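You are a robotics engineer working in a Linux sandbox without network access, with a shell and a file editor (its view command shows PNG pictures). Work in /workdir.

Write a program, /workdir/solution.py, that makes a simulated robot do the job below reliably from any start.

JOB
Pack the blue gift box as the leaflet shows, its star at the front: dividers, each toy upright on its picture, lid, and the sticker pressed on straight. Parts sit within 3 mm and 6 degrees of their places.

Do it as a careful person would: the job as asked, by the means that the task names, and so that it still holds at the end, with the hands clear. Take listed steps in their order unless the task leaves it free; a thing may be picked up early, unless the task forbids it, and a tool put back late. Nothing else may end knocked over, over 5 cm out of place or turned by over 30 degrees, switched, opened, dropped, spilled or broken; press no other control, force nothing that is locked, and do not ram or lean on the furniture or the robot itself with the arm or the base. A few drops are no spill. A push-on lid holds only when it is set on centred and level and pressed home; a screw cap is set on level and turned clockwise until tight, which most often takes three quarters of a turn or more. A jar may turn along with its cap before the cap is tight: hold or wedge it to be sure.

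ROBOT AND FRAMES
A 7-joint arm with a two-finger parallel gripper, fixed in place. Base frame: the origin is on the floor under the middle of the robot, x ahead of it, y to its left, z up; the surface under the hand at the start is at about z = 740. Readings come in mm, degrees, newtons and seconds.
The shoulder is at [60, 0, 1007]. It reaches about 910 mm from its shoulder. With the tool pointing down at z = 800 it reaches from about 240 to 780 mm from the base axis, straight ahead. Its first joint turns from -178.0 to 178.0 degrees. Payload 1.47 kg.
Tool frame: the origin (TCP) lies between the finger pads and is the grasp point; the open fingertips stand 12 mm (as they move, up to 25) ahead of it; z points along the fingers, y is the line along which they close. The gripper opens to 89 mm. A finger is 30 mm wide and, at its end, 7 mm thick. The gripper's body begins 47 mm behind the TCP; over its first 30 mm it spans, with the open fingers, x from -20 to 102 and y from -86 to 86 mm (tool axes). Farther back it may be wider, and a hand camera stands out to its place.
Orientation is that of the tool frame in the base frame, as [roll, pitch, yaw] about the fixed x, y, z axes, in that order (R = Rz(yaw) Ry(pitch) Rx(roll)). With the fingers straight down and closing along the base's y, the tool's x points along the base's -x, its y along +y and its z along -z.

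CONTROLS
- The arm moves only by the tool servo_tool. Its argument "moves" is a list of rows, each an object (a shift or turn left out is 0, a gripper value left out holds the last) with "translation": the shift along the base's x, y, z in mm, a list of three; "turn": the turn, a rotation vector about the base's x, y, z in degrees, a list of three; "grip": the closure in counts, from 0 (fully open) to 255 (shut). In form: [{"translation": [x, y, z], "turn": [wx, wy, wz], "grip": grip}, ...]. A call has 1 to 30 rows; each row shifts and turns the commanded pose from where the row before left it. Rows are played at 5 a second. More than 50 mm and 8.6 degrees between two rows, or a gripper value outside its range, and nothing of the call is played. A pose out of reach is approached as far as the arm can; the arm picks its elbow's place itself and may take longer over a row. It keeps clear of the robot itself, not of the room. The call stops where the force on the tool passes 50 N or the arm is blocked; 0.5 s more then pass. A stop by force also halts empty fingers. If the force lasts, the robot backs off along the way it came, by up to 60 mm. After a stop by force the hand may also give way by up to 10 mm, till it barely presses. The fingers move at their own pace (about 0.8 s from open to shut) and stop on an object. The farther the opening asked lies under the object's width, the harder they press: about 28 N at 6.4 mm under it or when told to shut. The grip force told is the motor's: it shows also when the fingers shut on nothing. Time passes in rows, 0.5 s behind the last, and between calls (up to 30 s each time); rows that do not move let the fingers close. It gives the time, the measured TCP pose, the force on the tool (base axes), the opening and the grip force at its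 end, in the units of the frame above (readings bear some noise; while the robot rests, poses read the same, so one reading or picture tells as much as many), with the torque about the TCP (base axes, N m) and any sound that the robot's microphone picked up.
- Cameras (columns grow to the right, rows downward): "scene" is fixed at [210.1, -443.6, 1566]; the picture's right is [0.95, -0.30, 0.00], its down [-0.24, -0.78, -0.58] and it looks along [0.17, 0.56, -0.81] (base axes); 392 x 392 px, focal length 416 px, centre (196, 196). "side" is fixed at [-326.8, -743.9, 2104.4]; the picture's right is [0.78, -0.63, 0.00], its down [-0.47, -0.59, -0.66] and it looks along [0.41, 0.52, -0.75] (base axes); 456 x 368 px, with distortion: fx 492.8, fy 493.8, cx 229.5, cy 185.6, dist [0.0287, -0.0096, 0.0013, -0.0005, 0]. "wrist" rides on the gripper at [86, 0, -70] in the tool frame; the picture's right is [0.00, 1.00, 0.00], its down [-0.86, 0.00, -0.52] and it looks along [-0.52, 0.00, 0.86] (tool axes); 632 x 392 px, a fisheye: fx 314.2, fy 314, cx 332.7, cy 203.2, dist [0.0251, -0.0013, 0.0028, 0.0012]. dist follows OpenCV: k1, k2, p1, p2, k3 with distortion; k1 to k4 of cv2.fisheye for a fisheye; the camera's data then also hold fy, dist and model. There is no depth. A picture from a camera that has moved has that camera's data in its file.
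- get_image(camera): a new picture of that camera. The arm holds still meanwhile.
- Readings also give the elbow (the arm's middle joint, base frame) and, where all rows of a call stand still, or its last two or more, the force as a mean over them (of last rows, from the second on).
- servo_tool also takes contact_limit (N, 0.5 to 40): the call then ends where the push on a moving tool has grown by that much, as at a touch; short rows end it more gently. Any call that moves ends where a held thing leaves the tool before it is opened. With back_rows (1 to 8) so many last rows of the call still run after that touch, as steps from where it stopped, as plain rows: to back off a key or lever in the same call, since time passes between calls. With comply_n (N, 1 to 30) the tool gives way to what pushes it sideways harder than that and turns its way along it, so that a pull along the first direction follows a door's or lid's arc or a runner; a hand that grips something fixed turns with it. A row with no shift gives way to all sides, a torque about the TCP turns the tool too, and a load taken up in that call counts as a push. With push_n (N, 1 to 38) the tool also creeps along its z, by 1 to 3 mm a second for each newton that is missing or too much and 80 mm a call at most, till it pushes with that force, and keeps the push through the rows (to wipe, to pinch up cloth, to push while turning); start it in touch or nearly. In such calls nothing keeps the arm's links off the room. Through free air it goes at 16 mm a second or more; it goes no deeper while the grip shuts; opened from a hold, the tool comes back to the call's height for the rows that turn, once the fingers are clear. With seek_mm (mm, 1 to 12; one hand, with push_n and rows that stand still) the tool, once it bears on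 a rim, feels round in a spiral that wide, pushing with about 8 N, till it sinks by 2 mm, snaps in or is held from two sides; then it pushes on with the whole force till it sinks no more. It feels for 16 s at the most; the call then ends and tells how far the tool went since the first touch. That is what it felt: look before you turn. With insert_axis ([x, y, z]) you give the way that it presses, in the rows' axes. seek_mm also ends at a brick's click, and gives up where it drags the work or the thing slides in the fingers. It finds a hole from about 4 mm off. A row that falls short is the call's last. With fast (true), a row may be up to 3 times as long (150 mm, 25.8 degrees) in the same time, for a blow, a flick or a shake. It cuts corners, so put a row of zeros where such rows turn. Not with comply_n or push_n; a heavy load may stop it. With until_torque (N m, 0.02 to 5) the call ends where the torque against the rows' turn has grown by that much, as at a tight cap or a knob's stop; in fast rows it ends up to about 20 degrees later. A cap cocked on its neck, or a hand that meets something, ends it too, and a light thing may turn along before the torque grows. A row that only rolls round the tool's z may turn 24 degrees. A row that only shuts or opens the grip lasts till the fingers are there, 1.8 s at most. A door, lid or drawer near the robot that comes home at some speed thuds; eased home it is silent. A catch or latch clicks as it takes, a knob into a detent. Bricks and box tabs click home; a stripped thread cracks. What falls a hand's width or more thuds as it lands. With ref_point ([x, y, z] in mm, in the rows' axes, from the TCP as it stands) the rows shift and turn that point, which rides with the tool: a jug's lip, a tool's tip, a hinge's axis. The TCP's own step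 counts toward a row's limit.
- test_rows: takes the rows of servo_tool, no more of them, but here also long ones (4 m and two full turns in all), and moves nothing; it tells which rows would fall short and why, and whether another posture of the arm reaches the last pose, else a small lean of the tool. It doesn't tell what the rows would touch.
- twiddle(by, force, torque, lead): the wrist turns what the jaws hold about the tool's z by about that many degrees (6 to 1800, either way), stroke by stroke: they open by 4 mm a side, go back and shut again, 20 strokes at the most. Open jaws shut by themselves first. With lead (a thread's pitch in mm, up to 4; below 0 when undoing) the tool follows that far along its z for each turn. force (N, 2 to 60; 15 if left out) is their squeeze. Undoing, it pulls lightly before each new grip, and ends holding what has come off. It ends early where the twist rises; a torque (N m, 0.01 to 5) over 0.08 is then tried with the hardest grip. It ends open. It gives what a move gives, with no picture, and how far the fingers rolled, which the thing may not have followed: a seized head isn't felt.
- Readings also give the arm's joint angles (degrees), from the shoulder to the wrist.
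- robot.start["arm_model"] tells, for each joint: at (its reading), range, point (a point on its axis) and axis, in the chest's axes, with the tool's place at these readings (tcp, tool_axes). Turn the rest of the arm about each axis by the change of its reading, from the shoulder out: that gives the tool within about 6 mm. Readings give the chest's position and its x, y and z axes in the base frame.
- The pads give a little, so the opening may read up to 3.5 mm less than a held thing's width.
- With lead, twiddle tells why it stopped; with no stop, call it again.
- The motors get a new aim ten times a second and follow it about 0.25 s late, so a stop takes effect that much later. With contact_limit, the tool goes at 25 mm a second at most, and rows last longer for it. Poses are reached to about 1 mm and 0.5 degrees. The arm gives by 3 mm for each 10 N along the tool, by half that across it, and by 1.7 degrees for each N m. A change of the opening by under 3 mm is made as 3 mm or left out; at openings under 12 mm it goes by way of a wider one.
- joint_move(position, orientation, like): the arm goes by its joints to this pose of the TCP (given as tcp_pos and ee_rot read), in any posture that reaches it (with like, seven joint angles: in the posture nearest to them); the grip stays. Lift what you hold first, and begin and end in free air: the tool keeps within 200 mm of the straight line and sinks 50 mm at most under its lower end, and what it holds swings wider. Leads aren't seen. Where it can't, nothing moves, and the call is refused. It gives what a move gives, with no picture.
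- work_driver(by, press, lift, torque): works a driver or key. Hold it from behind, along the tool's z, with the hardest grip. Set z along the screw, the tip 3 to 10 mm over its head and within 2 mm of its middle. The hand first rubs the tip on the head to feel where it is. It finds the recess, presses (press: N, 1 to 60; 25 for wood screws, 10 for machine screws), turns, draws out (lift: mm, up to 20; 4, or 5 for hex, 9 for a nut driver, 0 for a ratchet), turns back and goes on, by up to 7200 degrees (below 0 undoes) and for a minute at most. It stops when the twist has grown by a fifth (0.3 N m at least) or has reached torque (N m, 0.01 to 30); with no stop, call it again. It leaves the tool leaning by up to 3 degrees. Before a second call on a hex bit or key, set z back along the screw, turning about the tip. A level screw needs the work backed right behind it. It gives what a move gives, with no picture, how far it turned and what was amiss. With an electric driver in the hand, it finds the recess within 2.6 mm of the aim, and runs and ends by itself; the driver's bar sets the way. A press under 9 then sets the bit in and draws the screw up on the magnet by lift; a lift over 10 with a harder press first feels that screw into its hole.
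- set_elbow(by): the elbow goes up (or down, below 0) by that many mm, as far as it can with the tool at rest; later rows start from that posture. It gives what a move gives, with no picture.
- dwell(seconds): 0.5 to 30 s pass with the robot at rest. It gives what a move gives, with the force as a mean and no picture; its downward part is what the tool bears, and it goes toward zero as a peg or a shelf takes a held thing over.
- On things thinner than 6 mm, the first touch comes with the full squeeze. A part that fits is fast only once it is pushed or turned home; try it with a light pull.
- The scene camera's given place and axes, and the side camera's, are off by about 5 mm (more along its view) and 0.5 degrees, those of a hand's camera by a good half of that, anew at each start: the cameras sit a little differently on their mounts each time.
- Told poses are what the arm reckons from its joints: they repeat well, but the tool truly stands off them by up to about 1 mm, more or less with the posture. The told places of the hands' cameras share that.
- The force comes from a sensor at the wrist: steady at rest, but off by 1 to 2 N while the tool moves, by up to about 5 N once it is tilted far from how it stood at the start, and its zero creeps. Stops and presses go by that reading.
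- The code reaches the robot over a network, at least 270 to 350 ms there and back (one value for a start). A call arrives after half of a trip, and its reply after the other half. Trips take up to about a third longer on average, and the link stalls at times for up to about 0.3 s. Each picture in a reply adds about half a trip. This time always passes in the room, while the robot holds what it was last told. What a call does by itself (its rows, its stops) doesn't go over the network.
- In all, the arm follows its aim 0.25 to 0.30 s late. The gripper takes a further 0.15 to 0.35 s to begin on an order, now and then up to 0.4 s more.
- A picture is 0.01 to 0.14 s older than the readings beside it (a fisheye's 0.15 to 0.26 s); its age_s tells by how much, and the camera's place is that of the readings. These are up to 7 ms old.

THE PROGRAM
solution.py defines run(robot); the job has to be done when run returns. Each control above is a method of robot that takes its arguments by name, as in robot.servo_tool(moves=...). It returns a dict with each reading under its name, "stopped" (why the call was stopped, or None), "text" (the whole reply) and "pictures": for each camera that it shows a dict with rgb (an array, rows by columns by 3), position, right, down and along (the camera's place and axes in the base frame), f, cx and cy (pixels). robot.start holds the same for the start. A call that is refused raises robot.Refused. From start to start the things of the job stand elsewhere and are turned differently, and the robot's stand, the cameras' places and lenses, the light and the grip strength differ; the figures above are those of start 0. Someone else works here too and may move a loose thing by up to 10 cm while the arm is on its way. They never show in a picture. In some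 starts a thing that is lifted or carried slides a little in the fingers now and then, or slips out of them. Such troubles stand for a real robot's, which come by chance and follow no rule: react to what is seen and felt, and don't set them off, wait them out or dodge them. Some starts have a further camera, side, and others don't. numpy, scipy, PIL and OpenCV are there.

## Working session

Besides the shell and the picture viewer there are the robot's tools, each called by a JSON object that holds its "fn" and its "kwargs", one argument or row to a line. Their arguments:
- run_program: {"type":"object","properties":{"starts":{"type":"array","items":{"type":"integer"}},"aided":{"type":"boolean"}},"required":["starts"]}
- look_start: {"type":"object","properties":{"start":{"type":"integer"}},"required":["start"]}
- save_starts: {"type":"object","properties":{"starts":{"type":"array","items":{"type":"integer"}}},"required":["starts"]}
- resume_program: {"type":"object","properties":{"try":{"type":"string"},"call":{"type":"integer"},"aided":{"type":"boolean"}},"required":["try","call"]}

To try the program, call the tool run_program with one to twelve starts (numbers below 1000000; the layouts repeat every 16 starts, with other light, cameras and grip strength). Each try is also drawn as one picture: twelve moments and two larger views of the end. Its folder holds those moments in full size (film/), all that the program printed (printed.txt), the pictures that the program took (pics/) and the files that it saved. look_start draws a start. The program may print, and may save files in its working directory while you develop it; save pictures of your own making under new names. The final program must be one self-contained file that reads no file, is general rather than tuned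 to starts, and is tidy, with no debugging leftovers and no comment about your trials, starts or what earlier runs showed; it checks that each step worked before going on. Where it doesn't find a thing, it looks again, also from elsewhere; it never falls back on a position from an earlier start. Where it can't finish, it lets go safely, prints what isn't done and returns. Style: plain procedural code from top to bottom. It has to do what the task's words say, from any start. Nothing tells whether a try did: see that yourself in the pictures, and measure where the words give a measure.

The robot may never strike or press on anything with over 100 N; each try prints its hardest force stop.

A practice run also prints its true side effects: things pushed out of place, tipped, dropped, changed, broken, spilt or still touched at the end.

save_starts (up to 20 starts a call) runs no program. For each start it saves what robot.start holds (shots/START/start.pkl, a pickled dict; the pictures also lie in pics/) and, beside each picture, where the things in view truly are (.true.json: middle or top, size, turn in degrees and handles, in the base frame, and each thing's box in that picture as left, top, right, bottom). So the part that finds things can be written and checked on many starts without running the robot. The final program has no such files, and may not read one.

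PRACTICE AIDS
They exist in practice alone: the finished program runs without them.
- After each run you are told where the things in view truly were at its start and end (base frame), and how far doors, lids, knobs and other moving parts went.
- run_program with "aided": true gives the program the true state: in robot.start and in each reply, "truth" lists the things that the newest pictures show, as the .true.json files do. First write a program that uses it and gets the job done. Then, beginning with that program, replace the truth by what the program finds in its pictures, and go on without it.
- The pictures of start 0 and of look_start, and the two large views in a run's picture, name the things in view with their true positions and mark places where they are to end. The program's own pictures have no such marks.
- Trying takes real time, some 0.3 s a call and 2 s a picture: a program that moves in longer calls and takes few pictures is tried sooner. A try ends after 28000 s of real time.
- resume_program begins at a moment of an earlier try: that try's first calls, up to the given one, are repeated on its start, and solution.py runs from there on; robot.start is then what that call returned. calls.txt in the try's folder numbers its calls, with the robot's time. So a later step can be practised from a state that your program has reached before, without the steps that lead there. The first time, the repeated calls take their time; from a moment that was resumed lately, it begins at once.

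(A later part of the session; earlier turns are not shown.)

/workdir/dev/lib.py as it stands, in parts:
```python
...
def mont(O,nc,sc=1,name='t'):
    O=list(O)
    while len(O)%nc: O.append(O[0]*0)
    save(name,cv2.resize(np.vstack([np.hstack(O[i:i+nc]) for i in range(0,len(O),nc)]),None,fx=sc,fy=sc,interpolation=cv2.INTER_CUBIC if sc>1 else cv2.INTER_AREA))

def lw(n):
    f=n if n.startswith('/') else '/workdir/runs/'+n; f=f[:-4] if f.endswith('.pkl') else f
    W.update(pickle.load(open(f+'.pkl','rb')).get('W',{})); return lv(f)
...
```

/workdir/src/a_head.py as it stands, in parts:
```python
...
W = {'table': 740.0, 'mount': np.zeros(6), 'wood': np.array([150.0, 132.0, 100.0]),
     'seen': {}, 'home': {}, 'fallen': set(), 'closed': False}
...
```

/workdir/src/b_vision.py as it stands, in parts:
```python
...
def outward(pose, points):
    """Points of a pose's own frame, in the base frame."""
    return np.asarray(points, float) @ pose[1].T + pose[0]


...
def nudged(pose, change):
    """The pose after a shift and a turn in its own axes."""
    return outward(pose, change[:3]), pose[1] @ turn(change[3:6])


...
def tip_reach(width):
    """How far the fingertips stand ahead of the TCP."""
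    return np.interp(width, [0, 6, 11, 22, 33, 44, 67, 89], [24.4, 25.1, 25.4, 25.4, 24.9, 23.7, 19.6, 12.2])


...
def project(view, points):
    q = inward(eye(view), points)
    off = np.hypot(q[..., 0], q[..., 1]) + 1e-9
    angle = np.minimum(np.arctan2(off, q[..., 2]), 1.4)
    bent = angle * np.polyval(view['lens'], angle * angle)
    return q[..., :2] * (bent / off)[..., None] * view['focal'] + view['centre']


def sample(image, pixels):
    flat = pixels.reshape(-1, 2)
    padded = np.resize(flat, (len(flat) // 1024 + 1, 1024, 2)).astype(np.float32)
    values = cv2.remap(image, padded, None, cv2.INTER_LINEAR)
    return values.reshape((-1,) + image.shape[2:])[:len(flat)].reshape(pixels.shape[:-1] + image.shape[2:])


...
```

View /workdir/v/t.png

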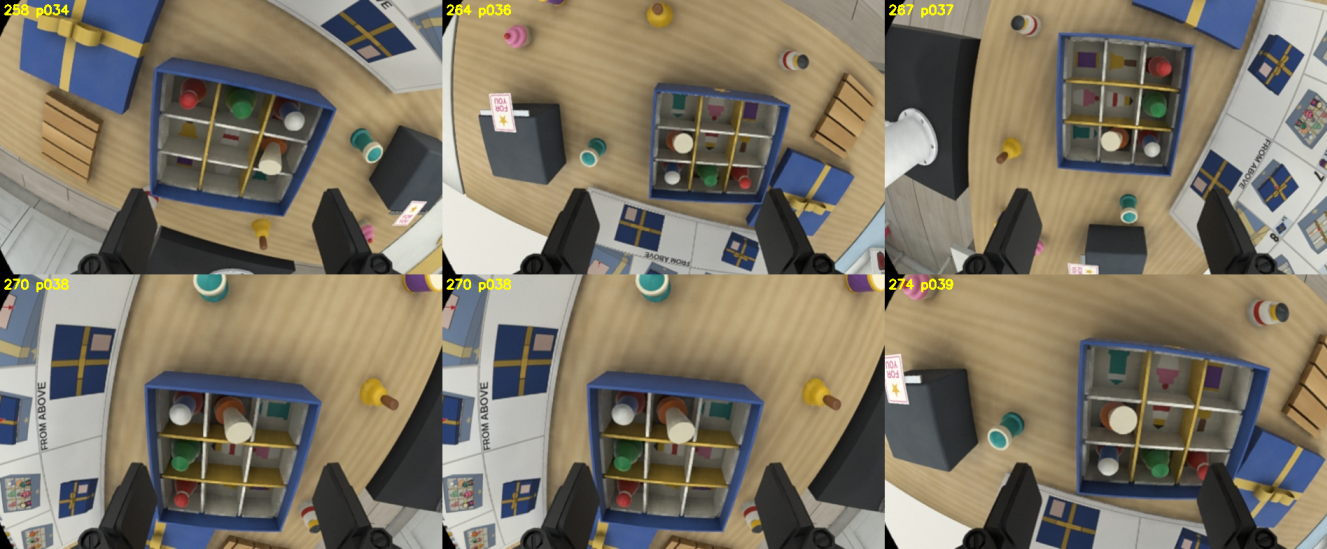

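```bash
cd /workdir/dev; python3 - <<'E'
from lib import *
O=[]
for n in ('036_start222/p053','036_start222/p057'):
  v=lw(n); w=v['rec']['width']; print(w,tip_reach(w))
  for x in (15,-15):
    ys=np.arange(-70,0,0.125); zs=np.arange(30,-50,-0.125)
    P=np.stack(np.meshgrid(ys,zs),-1); P=np.concatenate([np.full(P.shape[:2]+(1,),x),P],-1)
    im=sample(v['raw'].astype(np.float32),project(v,outward(nudged(v['tool'],W['mount']*0),P.reshape(-1,3))).reshape(P.shape[0],P.shape[1],2))
    im=np.clip((im/255)**0.5*300,0,255).astype(np.uint8).copy()
    for k in range(0,60,10):
        r=int((30-(tip_reach(w)-k))*8); cv2.line(im,(0,r),(560,r),(255,0,0),1); cv2.putText(im,str(k),(3,r-3),0,.5,(255,0,0),1)
    for k in (0,7,13,20,28):
        c=int((70-w/2-k)*8); cv2.line(im,(c,0),(c,640),(0,160,0),1); cv2.putText(im,str(k),(c+2,15),0,.5,(0,100,0),1)
    if x>0: O.append(im)
mont(O,2,1.1)
E
```

```text
60.1 20.830000000000002
21.1 25.4
```

View /workdir/v/t.png

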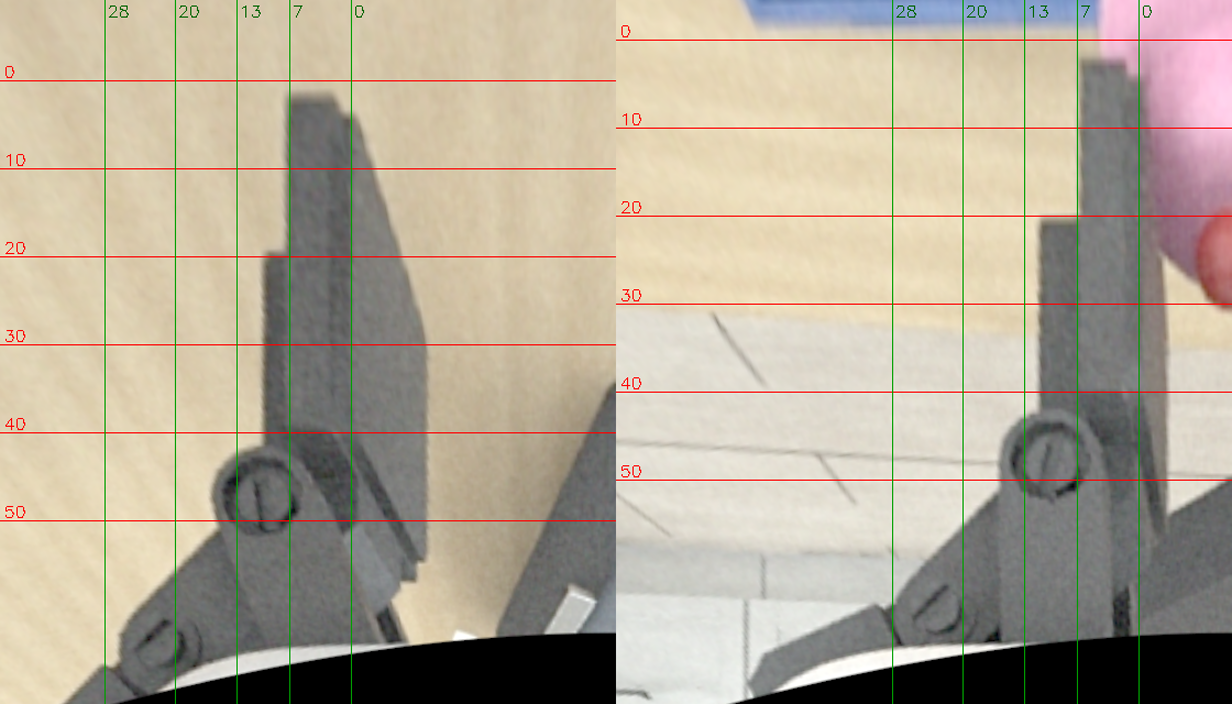

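```bash
cd /workdir; ls; wc -l src/*.py dev/*.py; cat mk.sh; cat src/a_head.py src/b_vision.py
```

```text
__pycache__
common_x.py
dev
ex1.py
ex2.py
ex3.py
ex4.py
ex5.py
ex6.py
ex7.py
mk.sh
mont.py
pics
runs
shots
solution.py
src
src_bak1
src_bak2
src_bak3
start0
truth_tab.py
v
    83 src/a_head.py
   344 src/b_vision.py
   209 src/c_find.py
    97 src/c_loose.py
   149 src/d_move.py
   141 src/e_plan.py
   474 src/e_steps.py
    38 src/f_main.py
   173 src/f_mend.py
    11 dev/c1.py
    15 dev/c2.py
    16 dev/c3.py
    57 dev/cal0.py
   106 dev/dbg.py
    18 dev/drop.py
    28 dev/e1.py
    51 dev/e2.py
     6 dev/e3.py
    16 dev/ed.py
    16 dev/f1.py
    10 dev/f2.py
    11 dev/f3.py
     9 dev/f4.py
    38 dev/f5.py
    25 dev/f6.py
     5 dev/judge.py
     9 dev/k1.py
    20 dev/k2.py
    24 dev/k3.py
    46 dev/lib.py
     1 dev/m.py
    18 dev/m1.py
    24 dev/m2.py
    35 dev/m3.py
    12 dev/mo.py
     6 dev/pp.py
     8 dev/pv.py
    13 dev/t1.py
     5 dev/t10.py
    22 dev/t11.py
    22 dev/t12.py
     6 dev/t13.py
    40 dev/t14.py
    12 dev/t15.py
    63 dev/t16.py
    13 dev/t17.py
    21 dev/t18.py
    14 dev/t19.py
    21 dev/t2.py
    18 dev/t20.py
    27 dev/t21.py
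    19 dev/t22.py
    25 dev/t23.py
    55 dev/t24.py
    17 dev/t25.py
    18 dev/t26.py
    14 dev/t27.py
    12 dev/t28.py
    18 dev/t29.py
    16 dev/t3.py
    16 dev/t30.py
    10 dev/t4.py
    13 dev/t5.py
    17 dev/t6.py
    47 dev/t7.py
    11 dev/t8.py
    14 dev/t9.py
    18 dev/tr.py
     6 dev/v1.py
    57 dev/vis.py
     9 dev/x1.py
    65 dev/x2.py
    23 dev/x3.py
     2 dev/x4.py
     2 dev/x5.py
  3150 total
#!/bin/bash
cd /workdir; cat src/{a_head,b_vision,c_find,c_loose,d_move,e_plan,e_steps,f_mend,f_main}.py "$@" > solution.py; python3 -m py_compile solution.py; wc -l solution.py
"""Packs the blue gift box: dividers, nine toys, lid and sticker.

Everything is found with the wrist camera. Lengths are in mm and angles in degrees.
A pose is a pair (place, axes) in the base frame.
"""
from functools import partial
from itertools import product

import cv2
import numpy as np
from scipy.optimize import linear_sum_assignment
from scipy.spatial.transform import Rotation

UP = np.array([0.0, 0.0, 1.0])
SHOULDER = np.array([60.0, 0.0, 1007.0])
CAMERA = np.array([86.2, 0.0, -70.25]), Rotation.from_euler('ZX', [90, -31.15], True).as_matrix()

# Colour classes: log(R/G), log(G/B) and log brightness against the table, then their spreads.
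COLOURS = {
    'wood': (0.12, 0.27, 0.0, 0.04, 0.06, 0.35),
    'white': (0.0, 0.07, 0.25, 0.04, 0.07, 0.4),
    'dark': (-0.05, -0.05, -1.05, 0.07, 0.09, 0.35),
    'blue': (-0.26, -0.5, -0.45, 0.13, 0.15, 0.5),
    'yellow': (0.19, 1.0, 0.0, 0.06, 0.35, 0.45),
    'red': (0.98, 0.12, -0.5, 0.25, 0.12, 0.5),
    'green': (-0.65, 0.5, -0.5, 0.2, 0.12, 0.5),
    'teal': (-0.7, 0.02, -0.3, 0.25, 0.09, 0.5),
    'purple': (0.32, -0.44, -0.45, 0.09, 0.14, 0.4),
    'pink': (0.46, -0.2, 0.05, 0.12, 0.08, 0.4),
    'orange': (0.58, 0.72, -0.1, 0.1, 0.18, 0.4),
    'brown': (0.31, 0.35, -0.55, 0.06, 0.12, 0.35),
}
CLASS = {name: k for k, name in enumerate(COLOURS)}

# Toys are turned shapes: (height, radius) along the outline and (upper height, colour) of the bands.
TOYS = {
    'skittle': ([(0, 11.8), (11, 15), (30.5, 7.5), (38, 7), (40, 8.2), (44, 8.7), (47.5, 7.8), (50, 5.4), (53, 1)],
                [(35, 'red'), (38.5, 'white'), (54, 'red')]),
    'tree': ([(0, 13.6), (6, 13.6), (6.1, 18), (20, 10.5), (21.5, 14.5), (34, 8.3), (36, 9), (45, 9), (53, 0.5)],
             [(6, 'brown'), (54, 'green')]),
    'rocket': ([(0, 17), (13, 11), (42, 11), (48, 7), (53, 1)],
               [(13, 'red'), (42, 'blue'), (54, 'white')]),
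    'bell': ([(0, 18.5), (8, 13.5), (22, 11.5), (27, 6), (29, 5), (37, 6.3), (47, 6.3), (51, 3)],
             [(29, 'yellow'), (54, 'brown')]),
    'lighthouse': ([(0, 16), (35, 11), (35.1, 8.7), (45, 8.7), (45.1, 9.7), (52.5, 0.5)],
                   [(11.5, 'white'), (19.5, 'red'), (35.1, 'white'), (45, 'yellow'), (54, 'dark')]),
    'toadstool': ([(0, 12.5), (33, 8), (33.1, 16), (40, 16), (48.5, 8), (52, 1)],
                  [(33, 'white'), (54, 'orange')]),
    'drum': ([(0, 16), (5.5, 16), (5.6, 14.3), (40.5, 14.3), (40.6, 16), (45.3, 16), (45.4, 13.5), (46.3, 13.5)],
             [(5.5, 'yellow'), (40.5, 'purple'), (45.4, 'yellow'), (54, 'white')]),
    'cupcake': ([(0, 12), (19.5, 16.5), (19.6, 17.3), (29.5, 16.7), (31, 12), (41, 10.5), (43.5, 4), (47, 4.8), (52.5, 1)],
                [(19.5, 'white'), (44, 'pink'), (54, 'red')]),
    'tower': ([(0, 15.3), (6, 15.3), (8, 11.5), (36, 11.5), (36.1, 14), (45, 14), (45.1, 11), (53, 0.5)],
              [(36, 'teal'), (45.1, 'white'), (54, 'teal')]),
}
# Dividers: length, colour, and place in the box (x, y, yaw).
DIVIDERS = {'back divider': (169, 'white', (0, 24.75, 0)), 'front divider': (169, 'white', (0, -24.75, 0)),
            'right divider': (151, 'yellow', (27.75, 0, 90)), 'left divider': (151, 'yellow', (-27.75, 0, 90))}
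CELLS = [(x, y) for y in (49.5, 0, -49.5) for x in (55.5, 0, -55.5)]
# How far above a toy's foot the fingertips take it.
GRIP_HEIGHT = {'drum': 41.0, 'tower': 40.0, 'toadstool': 38.0}
STICKER_HEIGHT = 75.5
# Half the length and width of the ground that things cover.
FOOTPRINTS = {'box': (88, 79), 'lid': (92, 83), 'sticker': (20, 20), 'leaflet': (200, 150), **dict.fromkeys(DIVIDERS, (90, 8))}

# Spreads of a fit (shift and turn in the thing's own axes) for a thing that stands on something level.
STANDING = (15, 15, 0, 0, 0, 8)
# How far the hand can pitch before more than its fingertips touch the table.
PITCHES = (-55, 47)

W = {'table': 740.0, 'mount': np.zeros(6), 'wood': np.array([150.0, 132.0, 100.0]),
     'seen': {}, 'home': {}, 'fallen': set(), 'closed': False}
ARM = {}
LOAD = {}


class Trouble(Exception):
    """A step did not work out."""


def require(fine, trouble):
    if not fine:
        raise Trouble(trouble)


# ---------------------------------------------------------------- geometry

def turn(vector):
    return Rotation.from_rotvec(vector, degrees=True).as_matrix()


def about_z(angle):
    return turn(angle * UP)


def unit(v):
    return v / np.linalg.norm(v, axis=-1, keepdims=True)


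def wrap(angle):
    return (angle + 180) % 360 - 180


def heading(v):
    return np.degrees(np.arctan2(v[1], v[0]))


def tilt(pose):
    return np.degrees(np.arccos(np.clip(pose[1][2, 2], -1, 1)))


def upright(x, y, height, yaw=0.0):
    return np.array([x, y, W['table'] + height]), about_z(yaw)


def outward(pose, points):
    """Points of a pose's own frame, in the base frame."""
    return np.asarray(points, float) @ pose[1].T + pose[0]


def inward(pose, points):
    return (np.asarray(points, float) - pose[0]) @ pose[1]


def compose(pose, local):
    return outward(pose, local[0]), pose[1] @ local[1]


def inverse(pose):
    return -pose[0] @ pose[1], pose[1].T


def turned(pose, vector):
    return pose[0], pose[1] @ turn(vector)


def raised(pose, height):
    return pose[0] + height * UP, pose[1]


def apart(a, b):
    """The distance and the angle between two poses."""
    return np.linalg.norm(a[0] - b[0]), np.degrees(Rotation.from_matrix(a[1] @ b[1].T).magnitude())


def nudged(pose, change):
    """The pose after a shift and a turn in its own axes."""
    return outward(pose, change[:3]), pose[1] @ turn(change[3:6])


def grid(xs, ys, zs=(0,)):
    return np.stack(np.meshgrid(xs, ys, zs, indexing='ij'), -1).reshape(-1, 3).astype(float)


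def tip_reach(width):
    """How far the fingertips stand ahead of the TCP."""
    return np.interp(width, [0, 6, 11, 22, 33, 44, 67, 89], [24.4, 25.1, 25.4, 25.4, 24.9, 23.7, 19.6, 12.2])


# ---------------------------------------------------------------- pictures

def eye(view):
    return compose(nudged(view['tool'], W['mount']), CAMERA)


def project(view, points):
    q = inward(eye(view), points)
    off = np.hypot(q[..., 0], q[..., 1]) + 1e-9
    angle = np.minimum(np.arctan2(off, q[..., 2]), 1.4)
    bent = angle * np.polyval(view['lens'], angle * angle)
    return q[..., :2] * (bent / off)[..., None] * view['focal'] + view['centre']


def sample(image, pixels):
    flat = pixels.reshape(-1, 2)
    padded = np.resize(flat, (len(flat) // 1024 + 1, 1024, 2)).astype(np.float32)
    values = cv2.remap(image, padded, None, cv2.INTER_LINEAR)
    return values.reshape((-1,) + image.shape[2:])[:len(flat)].reshape(pixels.shape[:-1] + image.shape[2:])


def features(rgb):
    logs = np.log(np.maximum(rgb, 0) + 10)
    return np.stack([logs[..., 0] - logs[..., 1], logs[..., 1] - logs[..., 2], np.log(rgb.mean(-1) + 10)], -1)


def sharpened(rgb):
    """Gives each pixel the colour of its calmest neighbour, so that few mixed colours stay along the edges."""
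    unrest = sum(cv2.Sobel(rgb, -1, k, 1 - k) ** 2 for k in (0, 1)).sum(-1)
    shifts = [(i, j) for i in (0, -1, 1) for j in (0, -1, 1)]
    calmest = np.argmin([np.roll(unrest, shift, (0, 1)) for shift in shifts], axis=0)
    return np.choose(calmest[..., None], [np.roll(rgb, shift, (0, 1)) for shift in shifts])


def make_view(picture, width):
    """A picture with its camera, a likelihood map for each colour class and a mask of what the fingers leave free."""
    axes = Rotation.from_matrix(np.array([picture['right'], picture['down'], picture['along']]).T).as_matrix()
    tool = compose((np.array(picture['position'], float), axes), inverse(CAMERA))
    view = {'tool': tool,
            'lens': np.append(np.array(picture['dist'][:4])[::-1], 1.0),
            'focal': np.array([picture['f'], picture['fy']]),
            'centre': np.array([picture['cx'], picture['cy']]) - 0.5}
    rgb = cv2.GaussianBlur(picture['rgb'].astype(np.float32), (0, 0), 0.6)
    raw = features(rgb)
    wood = (abs(raw[..., 0] - 0.13) < 0.11) & (abs(raw[..., 1] - 0.31) < 0.13) & (rgb[..., 1] > 55)
    if wood.mean() > 0.03:
        W['wood'] = np.median(rgb[wood], axis=0)
    view['rgb'] = rgb * (np.array([150, 132, 100]) / W['wood']).astype(np.float32)
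    seen = features(sharpened(view['rgb'])) - np.float32([0, 0, np.log(137)])
    table = np.float32(list(COLOURS.values()))
    odds = np.array([(1 + (((seen - row[:3]) / row[3:]) ** 2).sum(-1) / 5) ** -4 / row[3:].prod() ** 0.5
                     for row in table])
    free = np.ones(rgb.shape[:2], np.uint8)
    tip = tip_reach(width)
    for side in (-1, 1):
        for inner, outer, ahead in ((-0.5, 8.5, 0), (0, 14, 16), (0, 30, 36)):
            part = grid((-18, 17), side * (width / 2 + np.array([inner, outer])), (tip + 1 - ahead, -47))
            hull = cv2.convexHull(np.round(project(view, outward(tool, part))).astype(np.int32))
            cv2.fillConvexPoly(free, hull, 0)
    view['free'] = (free * (rgb.max(-1) > 4)).astype(np.float32)
    view['class'] = (odds / odds.sum(0)).astype(np.float32)
    return view


# ---------------------------------------------------------------- fitting edges

def edge(start, end, out, colour, step=4.0):
    """Rows (point, tangent, outward direction, class) along a straight edge that has the colour inside."""
    start, end = np.array(start, float), np.array(end, float)
    count = max(3, int(np.linalg.norm(end - start) / step))
    points = start + (np.arange(count)[:, None] + 0.5) / count * (end - start)
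    return np.hstack([points, np.tile([*unit(end - start), *out, CLASS[colour]], (count, 1))])


def block_outline(low, high, colour, camera, step=4.0):
    """The outline of a block as it is seen from a camera place given in the block's frame."""
    ends, rows = np.array([low, high], float), []
    for along in range(3):
        a, b = (along + 1) % 3, (along + 2) % 3
        for i, j in ((0, 0), (0, 1), (1, 0), (1, 1)):
            corners = ends.copy()
            corners[:, a], corners[:, b] = ends[i, a], ends[j, b]
            out = np.zeros(3)
            out[a], out[b] = 2 * i - 1, 2 * j - 1
            facing = (camera - corners[0]) * out > 0
            if facing[a] != facing[b]:
                rows.append(edge(corners[0], corners[1], out, colour, step))
    return np.vstack(rows)


def find_edges(view, pose, rows, reach):
    """Seeks each edge point up to reach pixels across its edge. Gives those found and how many are in sight."""
    points = outward(pose, rows[:, :3])
    pixels = project(view, points)
    tangent = unit(project(view, points + 0.2 * rows[:, 3:6] @ pose[1].T) - pixels)
    normal = tangent[:, ::-1] * [1, -1]
    normal *= np.sign(((project(view, points + 0.2 * rows[:, 6:9] @ pose[1].T) - pixels) * normal).sum(1))[:, None]
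    steps = np.arange(-reach - 2, reach + 2.1, 0.5)
    line = pixels[:, None] + steps[:, None] * normal[:, None]
    inside = np.zeros(line.shape[:2])
    for k in np.unique(rows[:, 9]).astype(int):
        inside[rows[:, 9] == k] = sample(view['class'][k], line[rows[:, 9] == k])
    free = sample(view['free'], line) > 0.99
    drop = (inside[:, :-8] + inside[:, 1:-7] - inside[:, 7:-1] - inside[:, 8:]) / 2 * free[:, :-8] * free[:, 8:]
    best = (drop * (1 - 0.3 * (steps[4:-4] / reach) ** 2)).argmax(1)
    found = drop[np.arange(len(rows)), best] > 0.4
    offset = steps[4:-4][best]
    near = np.arange(-2.5, 2.6, 0.5)
    for _ in range(2):
        colours = sample(view['rgb'], pixels[:, None] + (offset[:, None] + near)[..., None] * normal[:, None])
        contrast = colours[:, :2].mean(1) - colours[:, -2:].mean(1)
        slope = np.maximum((-np.diff(colours, axis=1) * contrast[:, None]).sum(2), 0) ** 2 + 1e-9
        offset = offset + slope @ (near[1:] - 0.25) / slope.sum(1)
    in_sight = free[:, len(steps) // 2].sum()
    return rows[found, :3], (pixels + offset[:, None] * normal)[found], normal[found], in_sight


def robust_solve(residuals, x, spread, scale):
    """Gauss-Newton on pixel residuals that leaves outliers aside. spread is the prior; 0 fixes a value."""
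    free = np.flatnonzero(spread)
    x = x.copy()
    for _ in range(4):
        r = residuals(x)
        slope = np.array([(residuals(x + 0.05 * np.eye(len(x))[k]) - r) / 0.05 for k in free]).T
        weight = 1 / (1 + (r / scale) ** 2) ** 2
        normal = slope.T @ (slope * weight[:, None]) + np.diag(1 / spread[free] ** 2)
        x[free] -= np.linalg.solve(normal, slope.T @ (weight * r) + x[free] / spread[free] ** 2)
    return x, residuals(x), np.sqrt(np.diag(np.linalg.inv(normal)))


def fit_edges(views, model, pose, spread, reach=12):
    """Fits a pose to edges. model(camera place) gives them; spread has six more values to fit the camera's mount.

    Gives the pose, the share of the edges in sight that agree with it and how uncertain its fitted values are.
    """
    spread = np.array(spread, float)
    mount = W['mount'].copy()
    x = np.zeros(len(spread))

    def placed(values):
        if len(values) > 6:
            W['mount'] = mount + values[6:]
        return nudged(pose, values)

    def residuals(values):
        now = placed(values)
        return np.concatenate([((project(view, outward(now, points)) - pixels) * normals).sum(1)
                               for view, (points, pixels, normals, _) in zip(views, hits)])

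    for limit in (reach, reach, reach / 2, 3, 2):
        now = placed(x)
        hits = [find_edges(view, now, model(inward(now, eye(view)[0])), round(limit)) for view in views]
        x, errors, doubt = robust_solve(residuals, x, spread, limit / 2)
    return placed(x), (abs(errors) < 1.2).sum() / max(sum(hit[3] for hit in hits), 10), doubt


# ---------------------------------------------------------------- matching colours

def toy_rings(kind):
    """Rings along a toy's outline, about its middle, and the class of each band between two of them."""
    outline, bands = np.array(TOYS[kind][0]), TOYS[kind][1]
    tops = np.array([top for top, _ in bands])
    heights = np.union1d(outline[:, 0], tops[:-1])
    circle = np.array([about_z(angle)[:, 0] for angle in range(0, 360, 15)])
    rings = np.interp(heights, *outline.T)[:, None, None] * circle + (heights - 26)[:, None, None] * UP
    return rings, [CLASS[bands[k][1]] for k in np.searchsorted(tops, heights[1:] - 0.01)]


def toy_foot(kind, pose):
    """The height of a toy's lowest point."""
    return outward(pose, toy_rings(kind)[0])[..., 2].min()


def unhidden(camera, place, points):
    """Which of the points about a place are hidden from the camera by no wall of the box and no divider."""
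    camera, place, points = (inward(W['seen']['box'], one) for one in (camera, place, points))
    clear = np.ones(len(points), bool)
    for side, (axis, wall, top) in product((-1, 1), ((0, 85, 62), (1, 76, 62), (0, 26, 40), (1, 23, 40))):
        if side * camera[axis] > wall > side * place[axis] or side * camera[axis] < wall < side * place[axis] - 3:
            crossing = camera + (points - camera) * (side * wall - camera[axis]) / (points - camera)[:, [axis]]
            clear &= (crossing[:, 2] > top) | (abs(crossing[:, 1 - axis]) > (79, 88)[axis])
    return clear


def window(view, place, size):
    """The part of a view about a place, at size mm to a pixel: what each class gains and weighs at each pixel."""
    camera = eye(view)[0]
    axes = np.linalg.svd((place - camera)[None])[2][[1, 2]]
    axes = np.vstack([axes, unit(place - camera)]).T
    span = np.arange(-55, 55, size)
    points = place + grid(span, span)[:, [1, 0]] @ axes[:, :2].T
    pixels = project(view, points)
    weights = sample(view['free'], pixels) * unhidden(camera, place, points)
    weights = weights * np.where(np.arange(len(CLASS)) == CLASS['white'], 0.4, 1.0)[:, None]
    gains = (2 * np.array([sample(layer, pixels) for layer in view['class']]) - 1) * weights
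    return {'eye': (camera, axes), 'focal': np.linalg.norm(place - camera) / size, 'centre': 55 / size,
            'shape': (len(span), len(span)), 'gains': gains, 'weights': weights}


def cover(rings, classes, pose, part):
    """Paints a toy into a window. Gives, for each class, what it gains there and the weight of the pixels it covers."""
    seen = inward(part['eye'], outward(pose, rings))
    pixels = np.int32(16 * (seen[..., :2] / seen[..., 2:] * part['focal'] + part['centre']))
    canvas = np.zeros(part['shape'], np.uint8)
    middles = (rings[1:, 0, 2] + rings[:-1, 0, 2]) / 2
    for k in np.argsort(-abs(middles - inward(pose, part['eye'][0])[2])):
        cv2.fillConvexPoly(canvas, cv2.convexHull(pixels[k:k + 2].reshape(-1, 2)), classes[k], shift=4)
    painted = np.flatnonzero(canvas)
    where = canvas.ravel()[painted], painted
    return np.array([np.bincount(where[0], part[name][where], len(CLASS)) for name in ('gains', 'weights')])


def main_colours(kind):
    return sorted({colour for _, colour in TOYS[kind][1]} - {'white', 'brown', 'dark'})


def likeness(views, kind, pose):
    """How well the views show each one of a toy's colours at a pose, from 0 to 1."""
    gains, weights = sum(cover(*toy_rings(kind), pose, window(view, pose[0], 1.0)) for view in views)
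    shares = (gains + weights + 2) / (2 * weights + 40)
    return np.exp(np.average(np.log(shares), weights=np.sqrt(weights) + 40 * np.isin(list(CLASS), main_colours(kind))))


def fit_toy(views, kind, pose, spread, size=0.5):
    """Moves a toy, within the spread in its own axes, until it covers its colours. Gives the pose and the agreement."""
    spread = np.array(spread, float)
    rings, classes = toy_rings(kind)
    parts = [window(view, pose[0], size) for view in views]
    moves = np.diag([1, 1, 1, 2.5, 2.5, 2.5])[spread > 0]
    pairs = [a + sign * b for k, a in enumerate(moves) for b in moves[:k] for sign in (-1, 1)]
    moves = np.vstack([moves] + pairs)

    def worth(change):
        now = nudged(pose, change)
        gain, weight = sum(cover(rings, classes, now, part) for part in parts).sum(1) * size ** 2
        gain -= 50 * max(W['table'] - 1 - outward(now, rings)[..., 2].min(), 0) ** 2
        return gain - 5 * ((change / np.maximum(spread, 1e-6)) ** 2).sum(), gain / max(weight, 300 * len(views))

    x = np.zeros(6)
    best = worth(x)
    for step in size * np.array([8, 4, 2, 1, 0.5]):
        for _ in range(10):
            before = best
            for change in np.vstack([moves, -moves]):
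                tried = worth(x + step * change)
                if tried[0] > best[0]:
                    x, best = x + step * change, tried
            if best is before:
                break
    return nudged(pose, x), best[1]


def centre_toy(view, kind, pose):
    """Seen from straight above, a standing toy is a set of circles. Gives the pose at their centre, and their roundness."""
    camera = eye(view)[0]
    widest = max(radius * (camera[2] - pose[0][2]) / (camera[2] - pose[0][2] + 26 - height)
                 for height, radius in TOYS[kind][0])
    spokes = np.array([about_z(angle)[:, 0] for angle in range(0, 360, 10)])
    logs = np.log(view['rgb'] + 10)
    place = pose[0]
    for step, count in ((1.0, 9), (0.3, 4), (0.1, 3)):
        places = place + step * grid(range(-count, count + 1), range(-count, count + 1))
        circles = np.arange(3, widest + 2.5, max(step, 0.4))[:, None, None] * spokes
        slopes = np.diff(sample(logs, project(view, places[:, None, None] + circles)), axis=1)
        slopes /= np.sqrt(np.linalg.norm(slopes, axis=-1, keepdims=True) + 0.005)
        even = (slopes.mean(2) ** 2).sum((1, 2))
        place = places[even.argmax()]
    return (place, pose[1]), even.max() / (slopes[even.argmax()] ** 2).mean(1).sum()
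```

```bash
cd /workdir; cat src/c_find.py src/c_loose.py
```

```text
# ---------------------------------------------------------------- models

def lid_edges(camera):
    rows = [block_outline((-92, -83, 0), (92, 83, 22), 'blue', camera)]
    for a in (-1, 1):
        for b in (-1, 1):
            rows.append(edge((a * 8.25, b * 25, 22), (a * 8.25, b * 80, 22), (-a, 0, 0), 'blue'))
            rows.append(edge((a * 58, b * 8.25, 22), (a * 89, b * 8.25, 22), (0, -b, 0), 'blue'))
    rows = np.vstack(rows)
    return rows[(abs(rows[:, 0]) > 8) & (abs(rows[:, 1]) > 8)]


def box_edges(camera):
    if W['closed']:
        rows = lid_edges(camera - 44 * UP)
        return rows[rows[:, 2] > 1] + np.append(44 * UP, np.zeros(7))
    return block_outline((-88, -79, 0), (88, 79, 62), 'blue', camera)


def divider_edges(kind, camera):
    """The rim of a divider's top edge, about the middle of that edge. From close by, only the camera's end of it."""
    length, colour, _ = DIVIDERS[kind]
    end = length / 2
    rows = [edge((1 - end, 1.5 * side, 0), (end - 1, 1.5 * side, 0), (0, side, 0), colour, 2) for side in (-1, 1)]
    rows += [edge((side * end, -0.8, 0), (side * end, 0.8, 0), (side, 0, 0), colour, 0.16) for side in (-1, 1)]
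    rows = np.vstack(rows)
    return rows if camera[2] > 130 else rows[rows[:, 0] * np.sign(camera[0]) > end - 10]


def plate_edges(kind, camera):
    length, colour, _ = DIVIDERS[kind]
    return block_outline((-length / 2, -1.5, -36), (length / 2, 1.5, 0), colour, camera, 3)


def sticker_edges(camera):
    rows = [edge((22 * a, low, 0), (22 * a, high, 0), (a, 0, 0), 'white', 2) for a in (-1, 1)
            for low, high in ((-27, -6), (7, 27))]
    return np.vstack(rows + [edge((-21, 28 * b, 0), (21, 28 * b, 0), (0, b, 0), 'white', 2) for b in (-1, 1)])


def free_end_edges(camera):
    rows = sticker_edges(camera)
    return rows[rows[:, 1] > 0]


def frame_marks(x, y):
    return np.vstack([grid(np.arange(-x, x, 3), (-y, y)), grid((-x, x), np.arange(-y, y, 3))])


def pattern(kind):
    """How a thing looks from above: a height, the span of yaws, and (marks, classes, weight) terms."""
    if kind == 'box' and W['closed']:
        return 65, *pattern('lid')[1:]
    if kind == 'box':
        return 55, 180, [(frame_marks(86, 77), ['blue'], 0.6),
                         (grid(range(-60, 61, 6), range(-54, 55, 6)), ['white'], 0.5)]
    if kind == 'lid':
        cross = np.vstack([grid(range(-84, 85, 3), (-3, 3)), grid((-3, 3), range(-75, 76, 3))])
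        quarters = grid(np.r_[-84:-17:6, 18:85:6], np.r_[-78:-17:6, 18:79:6])
        return 22, 180, [(quarters, ['blue'], 0.6), (cross, ['yellow'], 0.4), (frame_marks(102, 93), ['blue'], -0.4)]
    if kind == 'sticker':
        feeder = np.vstack([grid(range(-39, 40, 6), range(36, 80, 6)), grid((-39, -30, 30, 39), range(12, 36, 6))])
        return STICKER_HEIGHT, 360, [(frame_marks(18, 24), ['white', 'pink'], 0.4), (feeder, ['dark'], 0.4),
                                     (grid(range(-12, 13, 3), range(-21, -2, 3)), ['pink'], 0.6),
                                     (grid((-33, 33), range(-27, -8, 3)), ['white'], -0.3)]
    if kind == 'leaflet':
        xs = range(-200, 201, 6)
        sheet, foot = grid(xs, range(6, 120, 6)), grid(xs, (3, 6, 9))
        table = np.vstack([grid(xs, (-12, -9, -6)), grid(np.r_[-245:-215:3, 215:245:3], (0, 6, 12))])
        return 0, 360, [(sheet, ['white', 'blue'], 0.6), (sheet, ['blue'], 5.0), (foot, ['white'], 0.6), (table, ['wood'], 0.8)]
    if kind in DIVIDERS:
        length, colour, _ = DIVIDERS[kind]
        xs = np.arange(6 - length / 2, length / 2 - 5, 3)
        return 41, 180, [(grid(xs, (0,)), [colour], 1.0), (grid(xs, (-12, 12)), ['white', 'blue', 'dark'], -1.0),
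                         (grid(xs, (-6, 6)), [colour], -0.4),
                         (grid((-length / 2 - 8, length / 2 + 8), (0,)), [colour], -0.2)]
    colours = sorted({colour for _, colour in TOYS[kind][1]})
    disc, ring = grid(range(-15, 16, 3), range(-15, 16, 3)), frame_marks(33, 33)
    terms = [(disc, [colour], 8.0) for colour in main_colours(kind)]
    return 26, 1, terms + [(disc, colours, 0.6), (ring, colours, -0.6), (ring, ['wood'], 0.6)]


# ---------------------------------------------------------------- searching

def ranked(found):
    """Pairs of something and its score, the best first."""
    return sorted(found, key=lambda one: -one[1])


def share(view, names):
    """How likely each pixel is to have one of these colours."""
    return sum(view['class'][CLASS[name]] for name in names)


def clearness(view, points):
    """How well a view shows these points: near, steep and free of the fingers."""
    way = eye(view)[0] - points
    distance = np.linalg.norm(way, axis=-1)
    return sample(view['free'], project(view, points)) * (way[..., 2] / distance) ** 2 * (300 / distance) ** 2


def best_views(views, point, count):
    spots = point + grid((-25, 0, 25), (-25, 0, 25))
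    return sorted(views, key=lambda view: -clearness(view, spots).min())[:count]


def scan(views, kind, count, taken=()):
    """The likeliest places of a thing on a plan of the table that is made from the views."""
    height, span, terms = pattern(kind)
    xs = np.arange(-840, 840, 3.0)
    plan = grid(xs + 60, xs, (W['table'] + height,)).reshape(len(xs), len(xs), 3)
    weights = [clearness(view, plan) ** 3 for view in views]
    pixels = [project(view, plan) for view in views]
    layers = [sum(w * sample(share(view, names), at) for view, w, at in zip(views, weights, pixels))
              / (sum(weights) + 1e-4) for _, names, _ in terms]
    layers = [cv2.GaussianBlur(layer.astype(np.float32), (0, 0), 0.5) for layer in layers]
    best, yaws = np.full(plan.shape[:2], -1.0), np.zeros(plan.shape[:2])
    for yaw in np.arange(0, span, 2.5 if kind in DIVIDERS else 6):
        score = 0
        for (marks, _, weight), layer in zip(terms, layers):
            cells = np.round(marks @ about_z(yaw).T / 3).astype(int)[:, :2]
            half = abs(cells).max()
            kernel = np.zeros((2 * half + 1,) * 2, np.float32)
            np.add.at(kernel, tuple((cells + half).T), weight / len(marks))
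            score = score + np.minimum(cv2.filter2D(layer, -1, kernel), 1 if weight <= 1 else 0.6 / (len(terms) - 3))
        yaws[score > best] = yaw
        best = np.maximum(best, score)
    best[np.hypot(xs[:, None], xs) > 840] = -1
    for pose, half in taken:
        best[(abs(inward(pose, plan)[..., :2]) < half).all(-1)] = -1
    found = []
    for _ in range(count):
        i, j = np.unravel_index(best.argmax(), best.shape)
        found.append(((plan[i, j].copy(), about_z(yaws[i, j])), best[i, j]))
        near = abs(inward(found[-1][0], plan))
        best[(near[..., 0] < (120 if kind in DIVIDERS else 27)) & (near[..., 1] < 27)] = -1
    return found


def within_box(place):
    return (abs(inward(W['seen']['box'], place)[:2]) < (85, 76)).all()


def refit(views, kind, pose, spread, reach=12):
    """The pose of a thing after fitting it to the views, or None where they don't show it there."""
    if kind in TOYS:
        rough, agreement = fit_toy(views, kind, pose, (*spread[:5], 0))
        if agreement > 0.25 and apart(rough, pose)[0] > 6:
            return rough
        pose, roundness = centre_toy(views[0], kind, pose)
        return pose if roundness > 0.4 and (agreement > 0.25 or within_box(pose[0])) else None
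    models = {'box': box_edges, 'lid': lid_edges, 'sticker': sticker_edges, 'free end': free_end_edges}
    model = models.get(kind, partial(divider_edges, kind))
    pose, agreement, doubt = fit_edges(views, model, pose, spread, reach)
    return pose if agreement > 0.5 else None


def seek(views, kind, taken=()):
    """Where the views show a thing on the table, the likeliest place first."""
    found = []
    for pose, score in scan(views, kind, 6 if kind in TOYS else 3, taken):
        near = best_views(views, pose[0], 2)
        if kind in TOYS:
            fits = [fit_toy([view], kind, pose, (15, 15, 0, 0, 0, 0), 1.0) for view in near]
            pose, agreement = max(fits, key=lambda fit: fit[1])
            score = (score + agreement) / 2 - 0.13
        elif kind in ('box', 'lid') and score > 0.45:
            base = outward(pose, (0, 0, W['table'] - pose[0][2]))
            fits = [fit_edges(near, box_edges if kind == 'box' else lid_edges, (base, pose[1] @ about_z(yaw)),
                              (15, 15, 2, 0, 0, 8), 14) for yaw in (0, 90)]
            pose, score, _ = max(fits, key=lambda fit: fit[1])
        if score > 0.3:
            found.append((pose, score))
    return ranked(found)


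def match(view, points, classes):
    """For each set of points, how well their colours agree with the view, from -1 to 1."""
    pixels = project(view, points)
    gain = np.full(pixels.shape[:-1], -1.0)
    for k in np.unique(classes):
        gain[..., classes == k] += 2 * sample(view['class'][k], pixels[..., classes == k, :])
    weight = np.where(classes == CLASS['white'], 0.4, 1.0)
    return gain * sample(view['free'], pixels) @ weight / weight.sum()


def read_floor(views, box):
    """The box's pose with its star at the front, and the cell whose picture shows each toy."""
    floor_view = best_views(views, box[0], 1)[0]
    readings = []
    for yaw in (0, 180):
        pose = box[0], box[1] @ about_z(yaw)
        scores = []
        for outline, bands in TOYS.values():
            spots = grid(range(-18, 19), range(1, 53))
            spots = spots[abs(spots[:, 0]) < np.interp(spots[:, 1], *np.array(outline).T, right=0)]
            band = np.searchsorted([top for top, _ in bands], spots[:, 1])
            marks = np.array([(spots - [0, 26.5, 0]) * 0.735 + [x, y, 4] for x, y in CELLS])
            classes = np.array([CLASS[colour] for _, colour in bands])[band]
            scores.append(match(floor_view, outward(pose, marks), classes))
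        _, cells = linear_sum_assignment(scores, maximize=True)
        star = outward(pose, grid(range(-4, 5, 2), (-79,), range(24, 43, 2)))
        shown = [sample(view['class'][CLASS['yellow']] * view['free'], project(view, star)).mean()
                 for view in views if inward(pose, eye(view)[0])[1] < -160]
        readings.append((np.array(scores)[range(9), cells].mean() + max(shown, default=0), pose, cells))
    _, pose, cells = max(readings, key=lambda reading: reading[0])
    return pose, {kind: CELLS[cell] for cell, kind in sorted(zip(cells, TOYS))}


# ---------------------------------------------------------------- things that lie or lean in any way

def any_toy_pose(views, kind, place):
    """The best fit of a toy about the first view's line of sight to a place, and its score."""
    rings, classes = toy_rings(kind)
    camera = eye(views[0])[0]
    leans = [about_z(yaw) @ turn([0, lean, 0]) for lean, step in ((0, 360), (45, 45), (90, 30), (135, 45), (180, 360))
             for yaw in range(0, 360, step)]
    starts = []
    for height in (14, 32, 50, 70, 95):
        spot = place + (camera - place) * (W['table'] + height - place[2]) / (camera[2] - place[2])
        parts = [window(view, spot, 2.0) for view in views]
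        poses = [(spot + shift * axes[:, 2], axes) for axes in leans for shift in (-7, 7)]
        starts += [(pose, sum(cover(rings[:, ::2], classes, pose, part)[0].sum() for part in parts)) for pose in poses]
    fits = [fit_toy(views, kind, pose, (20, 20, 20, 40, 40, 0), 1.5) for pose, _ in ranked(starts)[:4]]
    pose, agreement = fit_toy(views, kind, ranked(fits)[0][0], (20, 20, 20, 40, 40, 0), 0.7)
    return pose, np.sqrt(max(agreement, 0.05) * likeness(views, kind, pose)) * (toy_foot(kind, pose) < W['table'] + 82)


def hunt(views, terms, near, wobble, others):
    """The poses about a place that put marks on their colours, by a random search that keeps off the other places."""
    random = np.random.default_rng(0)
    middle = terms[0][0].mean(0)

    def worth(x):
        axes = Rotation.from_euler('xyz', x[:, 3:], True).as_matrix()
        score = -sum(1.0 * (np.linalg.norm(x[:, :3] - other, axis=1) < 12) for other in others)
        for (marks, _, weight), layer in zip(terms, layers):
            points = x[:, None, :3] + (marks - middle) @ axes.transpose(0, 2, 1)
            score += weight * np.mean([sample(one, project(view, points)) for view, one in zip(views, layer)], (0, 2))
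            score -= 0.02 * (weight > 0) * np.maximum(W['table'] - points[..., 2].min(1), 0)
        return score

    x = random.uniform(-1, 1, (30000, 6)) * [100, 100, 48, wobble, 60, 90] + [*near[:2], W['table'] + 50, 0, 0, 0]
    for blur, keep, rounds in ((6, 1500, 50), (3, 600, 80), (1.5, 150, 80)):
        layers = [[cv2.GaussianBlur(share(view, names) * view['free'] + 0.4 * (1 - view['free']), (0, 0), blur)
                   for view in views] for _, names, _ in terms]
        x = x[np.argsort(-worth(x))[:keep]]
        scores = worth(x)
        for _ in range(rounds):
            tried = x + random.normal(0, blur, x.shape) * [1, 1, 1, 3, 0.7, 0.7] * random.uniform(0.3, 1.6, (keep, 1))
            gained = worth(tried)
            x[gained > scores], scores = tried[gained > scores], np.maximum(gained, scores)
    found = []
    for one, score in ranked(zip(x, scores)):
        axes = Rotation.from_euler('xyz', one[3:], True).as_matrix()
        pose = one[:3] - axes @ middle, axes
        if all(np.greater(apart(pose, other), (6, 15)).any() for other, _ in found):
            found.append((pose, score))
    return found[:4]


def other_edge(divider):
    return nudged(divider, np.array([0, 0, -36, 180, 0, 0]))


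def slot_contrast(views, kind, pose):
    """How much more the faces show slots where a divider at this pose has them than at its other edge."""
    def shown(view, heights):
        slots = grid((-aside, aside), (0,), heights)[:, None]
        inside, beside = (np.log(sample(view['rgb'], project(view, outward(pose, slots + grid(xs, (0,))))) + 10)
                          for xs in (np.linspace(-1.5, 1.5, 5), (-6, 6)))
        return np.linalg.norm(inside - beside.mean(1, keepdims=True), axis=-1).max(1).mean()

    aside, sign = (27.75, 1) if DIVIDERS[kind][0] > 160 else (24.75, -1)
    return sign * np.mean([shown(view, (-5, -8, -11)) - shown(view, (-25, -28, -31)) for view in views])


def any_divider_pose(views, kind, place):
    length, colour, _ = DIVIDERS[kind]
    xs = np.linspace(3 - length / 2, length / 2 - 3, 8)
    halo = np.vstack([grid(xs, (0,), (-42, 6)), grid(xs, (-7, 7), (-18,)),
                      grid((-length / 2 - 6, length / 2 + 6), (0,), range(-30, -5, 6))])
    terms = [(grid(xs, (0,), (-4, -18, -32)), [colour], 1.0), (halo, [colour], -0.7)]
    others = [outward(pose, (0, 0, -18)) for name, pose in W['seen'].items() if name in DIVIDERS and name != kind]
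    fits = []
    for pose, score in hunt(views, terms, place, 90, others):
        pose, agreement, _ = fit_edges(views, partial(plate_edges, kind), pose, (8, 8, 8, 15, 8, 8), 8)
        contrast = slot_contrast(views, kind, pose)
        fits.append((pose if contrast > 0 else other_edge(pose), (score + agreement + min(abs(contrast), 0.3)) / 2.3))
    return ranked(fits)[0]


def any_lid_pose(views, place):
    terms = [(marks[::5] + 22 * UP, names, weight) for marks, names, weight in pattern('lid')[2]]
    return ranked(fit_edges(views, lid_edges, turned(pose, yaw * UP), (10, 10, 15, 8, 8, 8), 14)[:2]
                  for pose, _ in hunt(views, terms, place, 50, ()) for yaw in (0, 90))[0]


def any_pose(views, kind, place):
    """The likeliest pose of a toy, a divider or the lid near a place, and its score."""
    views = best_views(views, place, 3)
    if kind == 'lid':
        return any_lid_pose(views, place)
    return any_toy_pose(views, kind, place) if kind in TOYS else any_divider_pose(views, kind, place)
```

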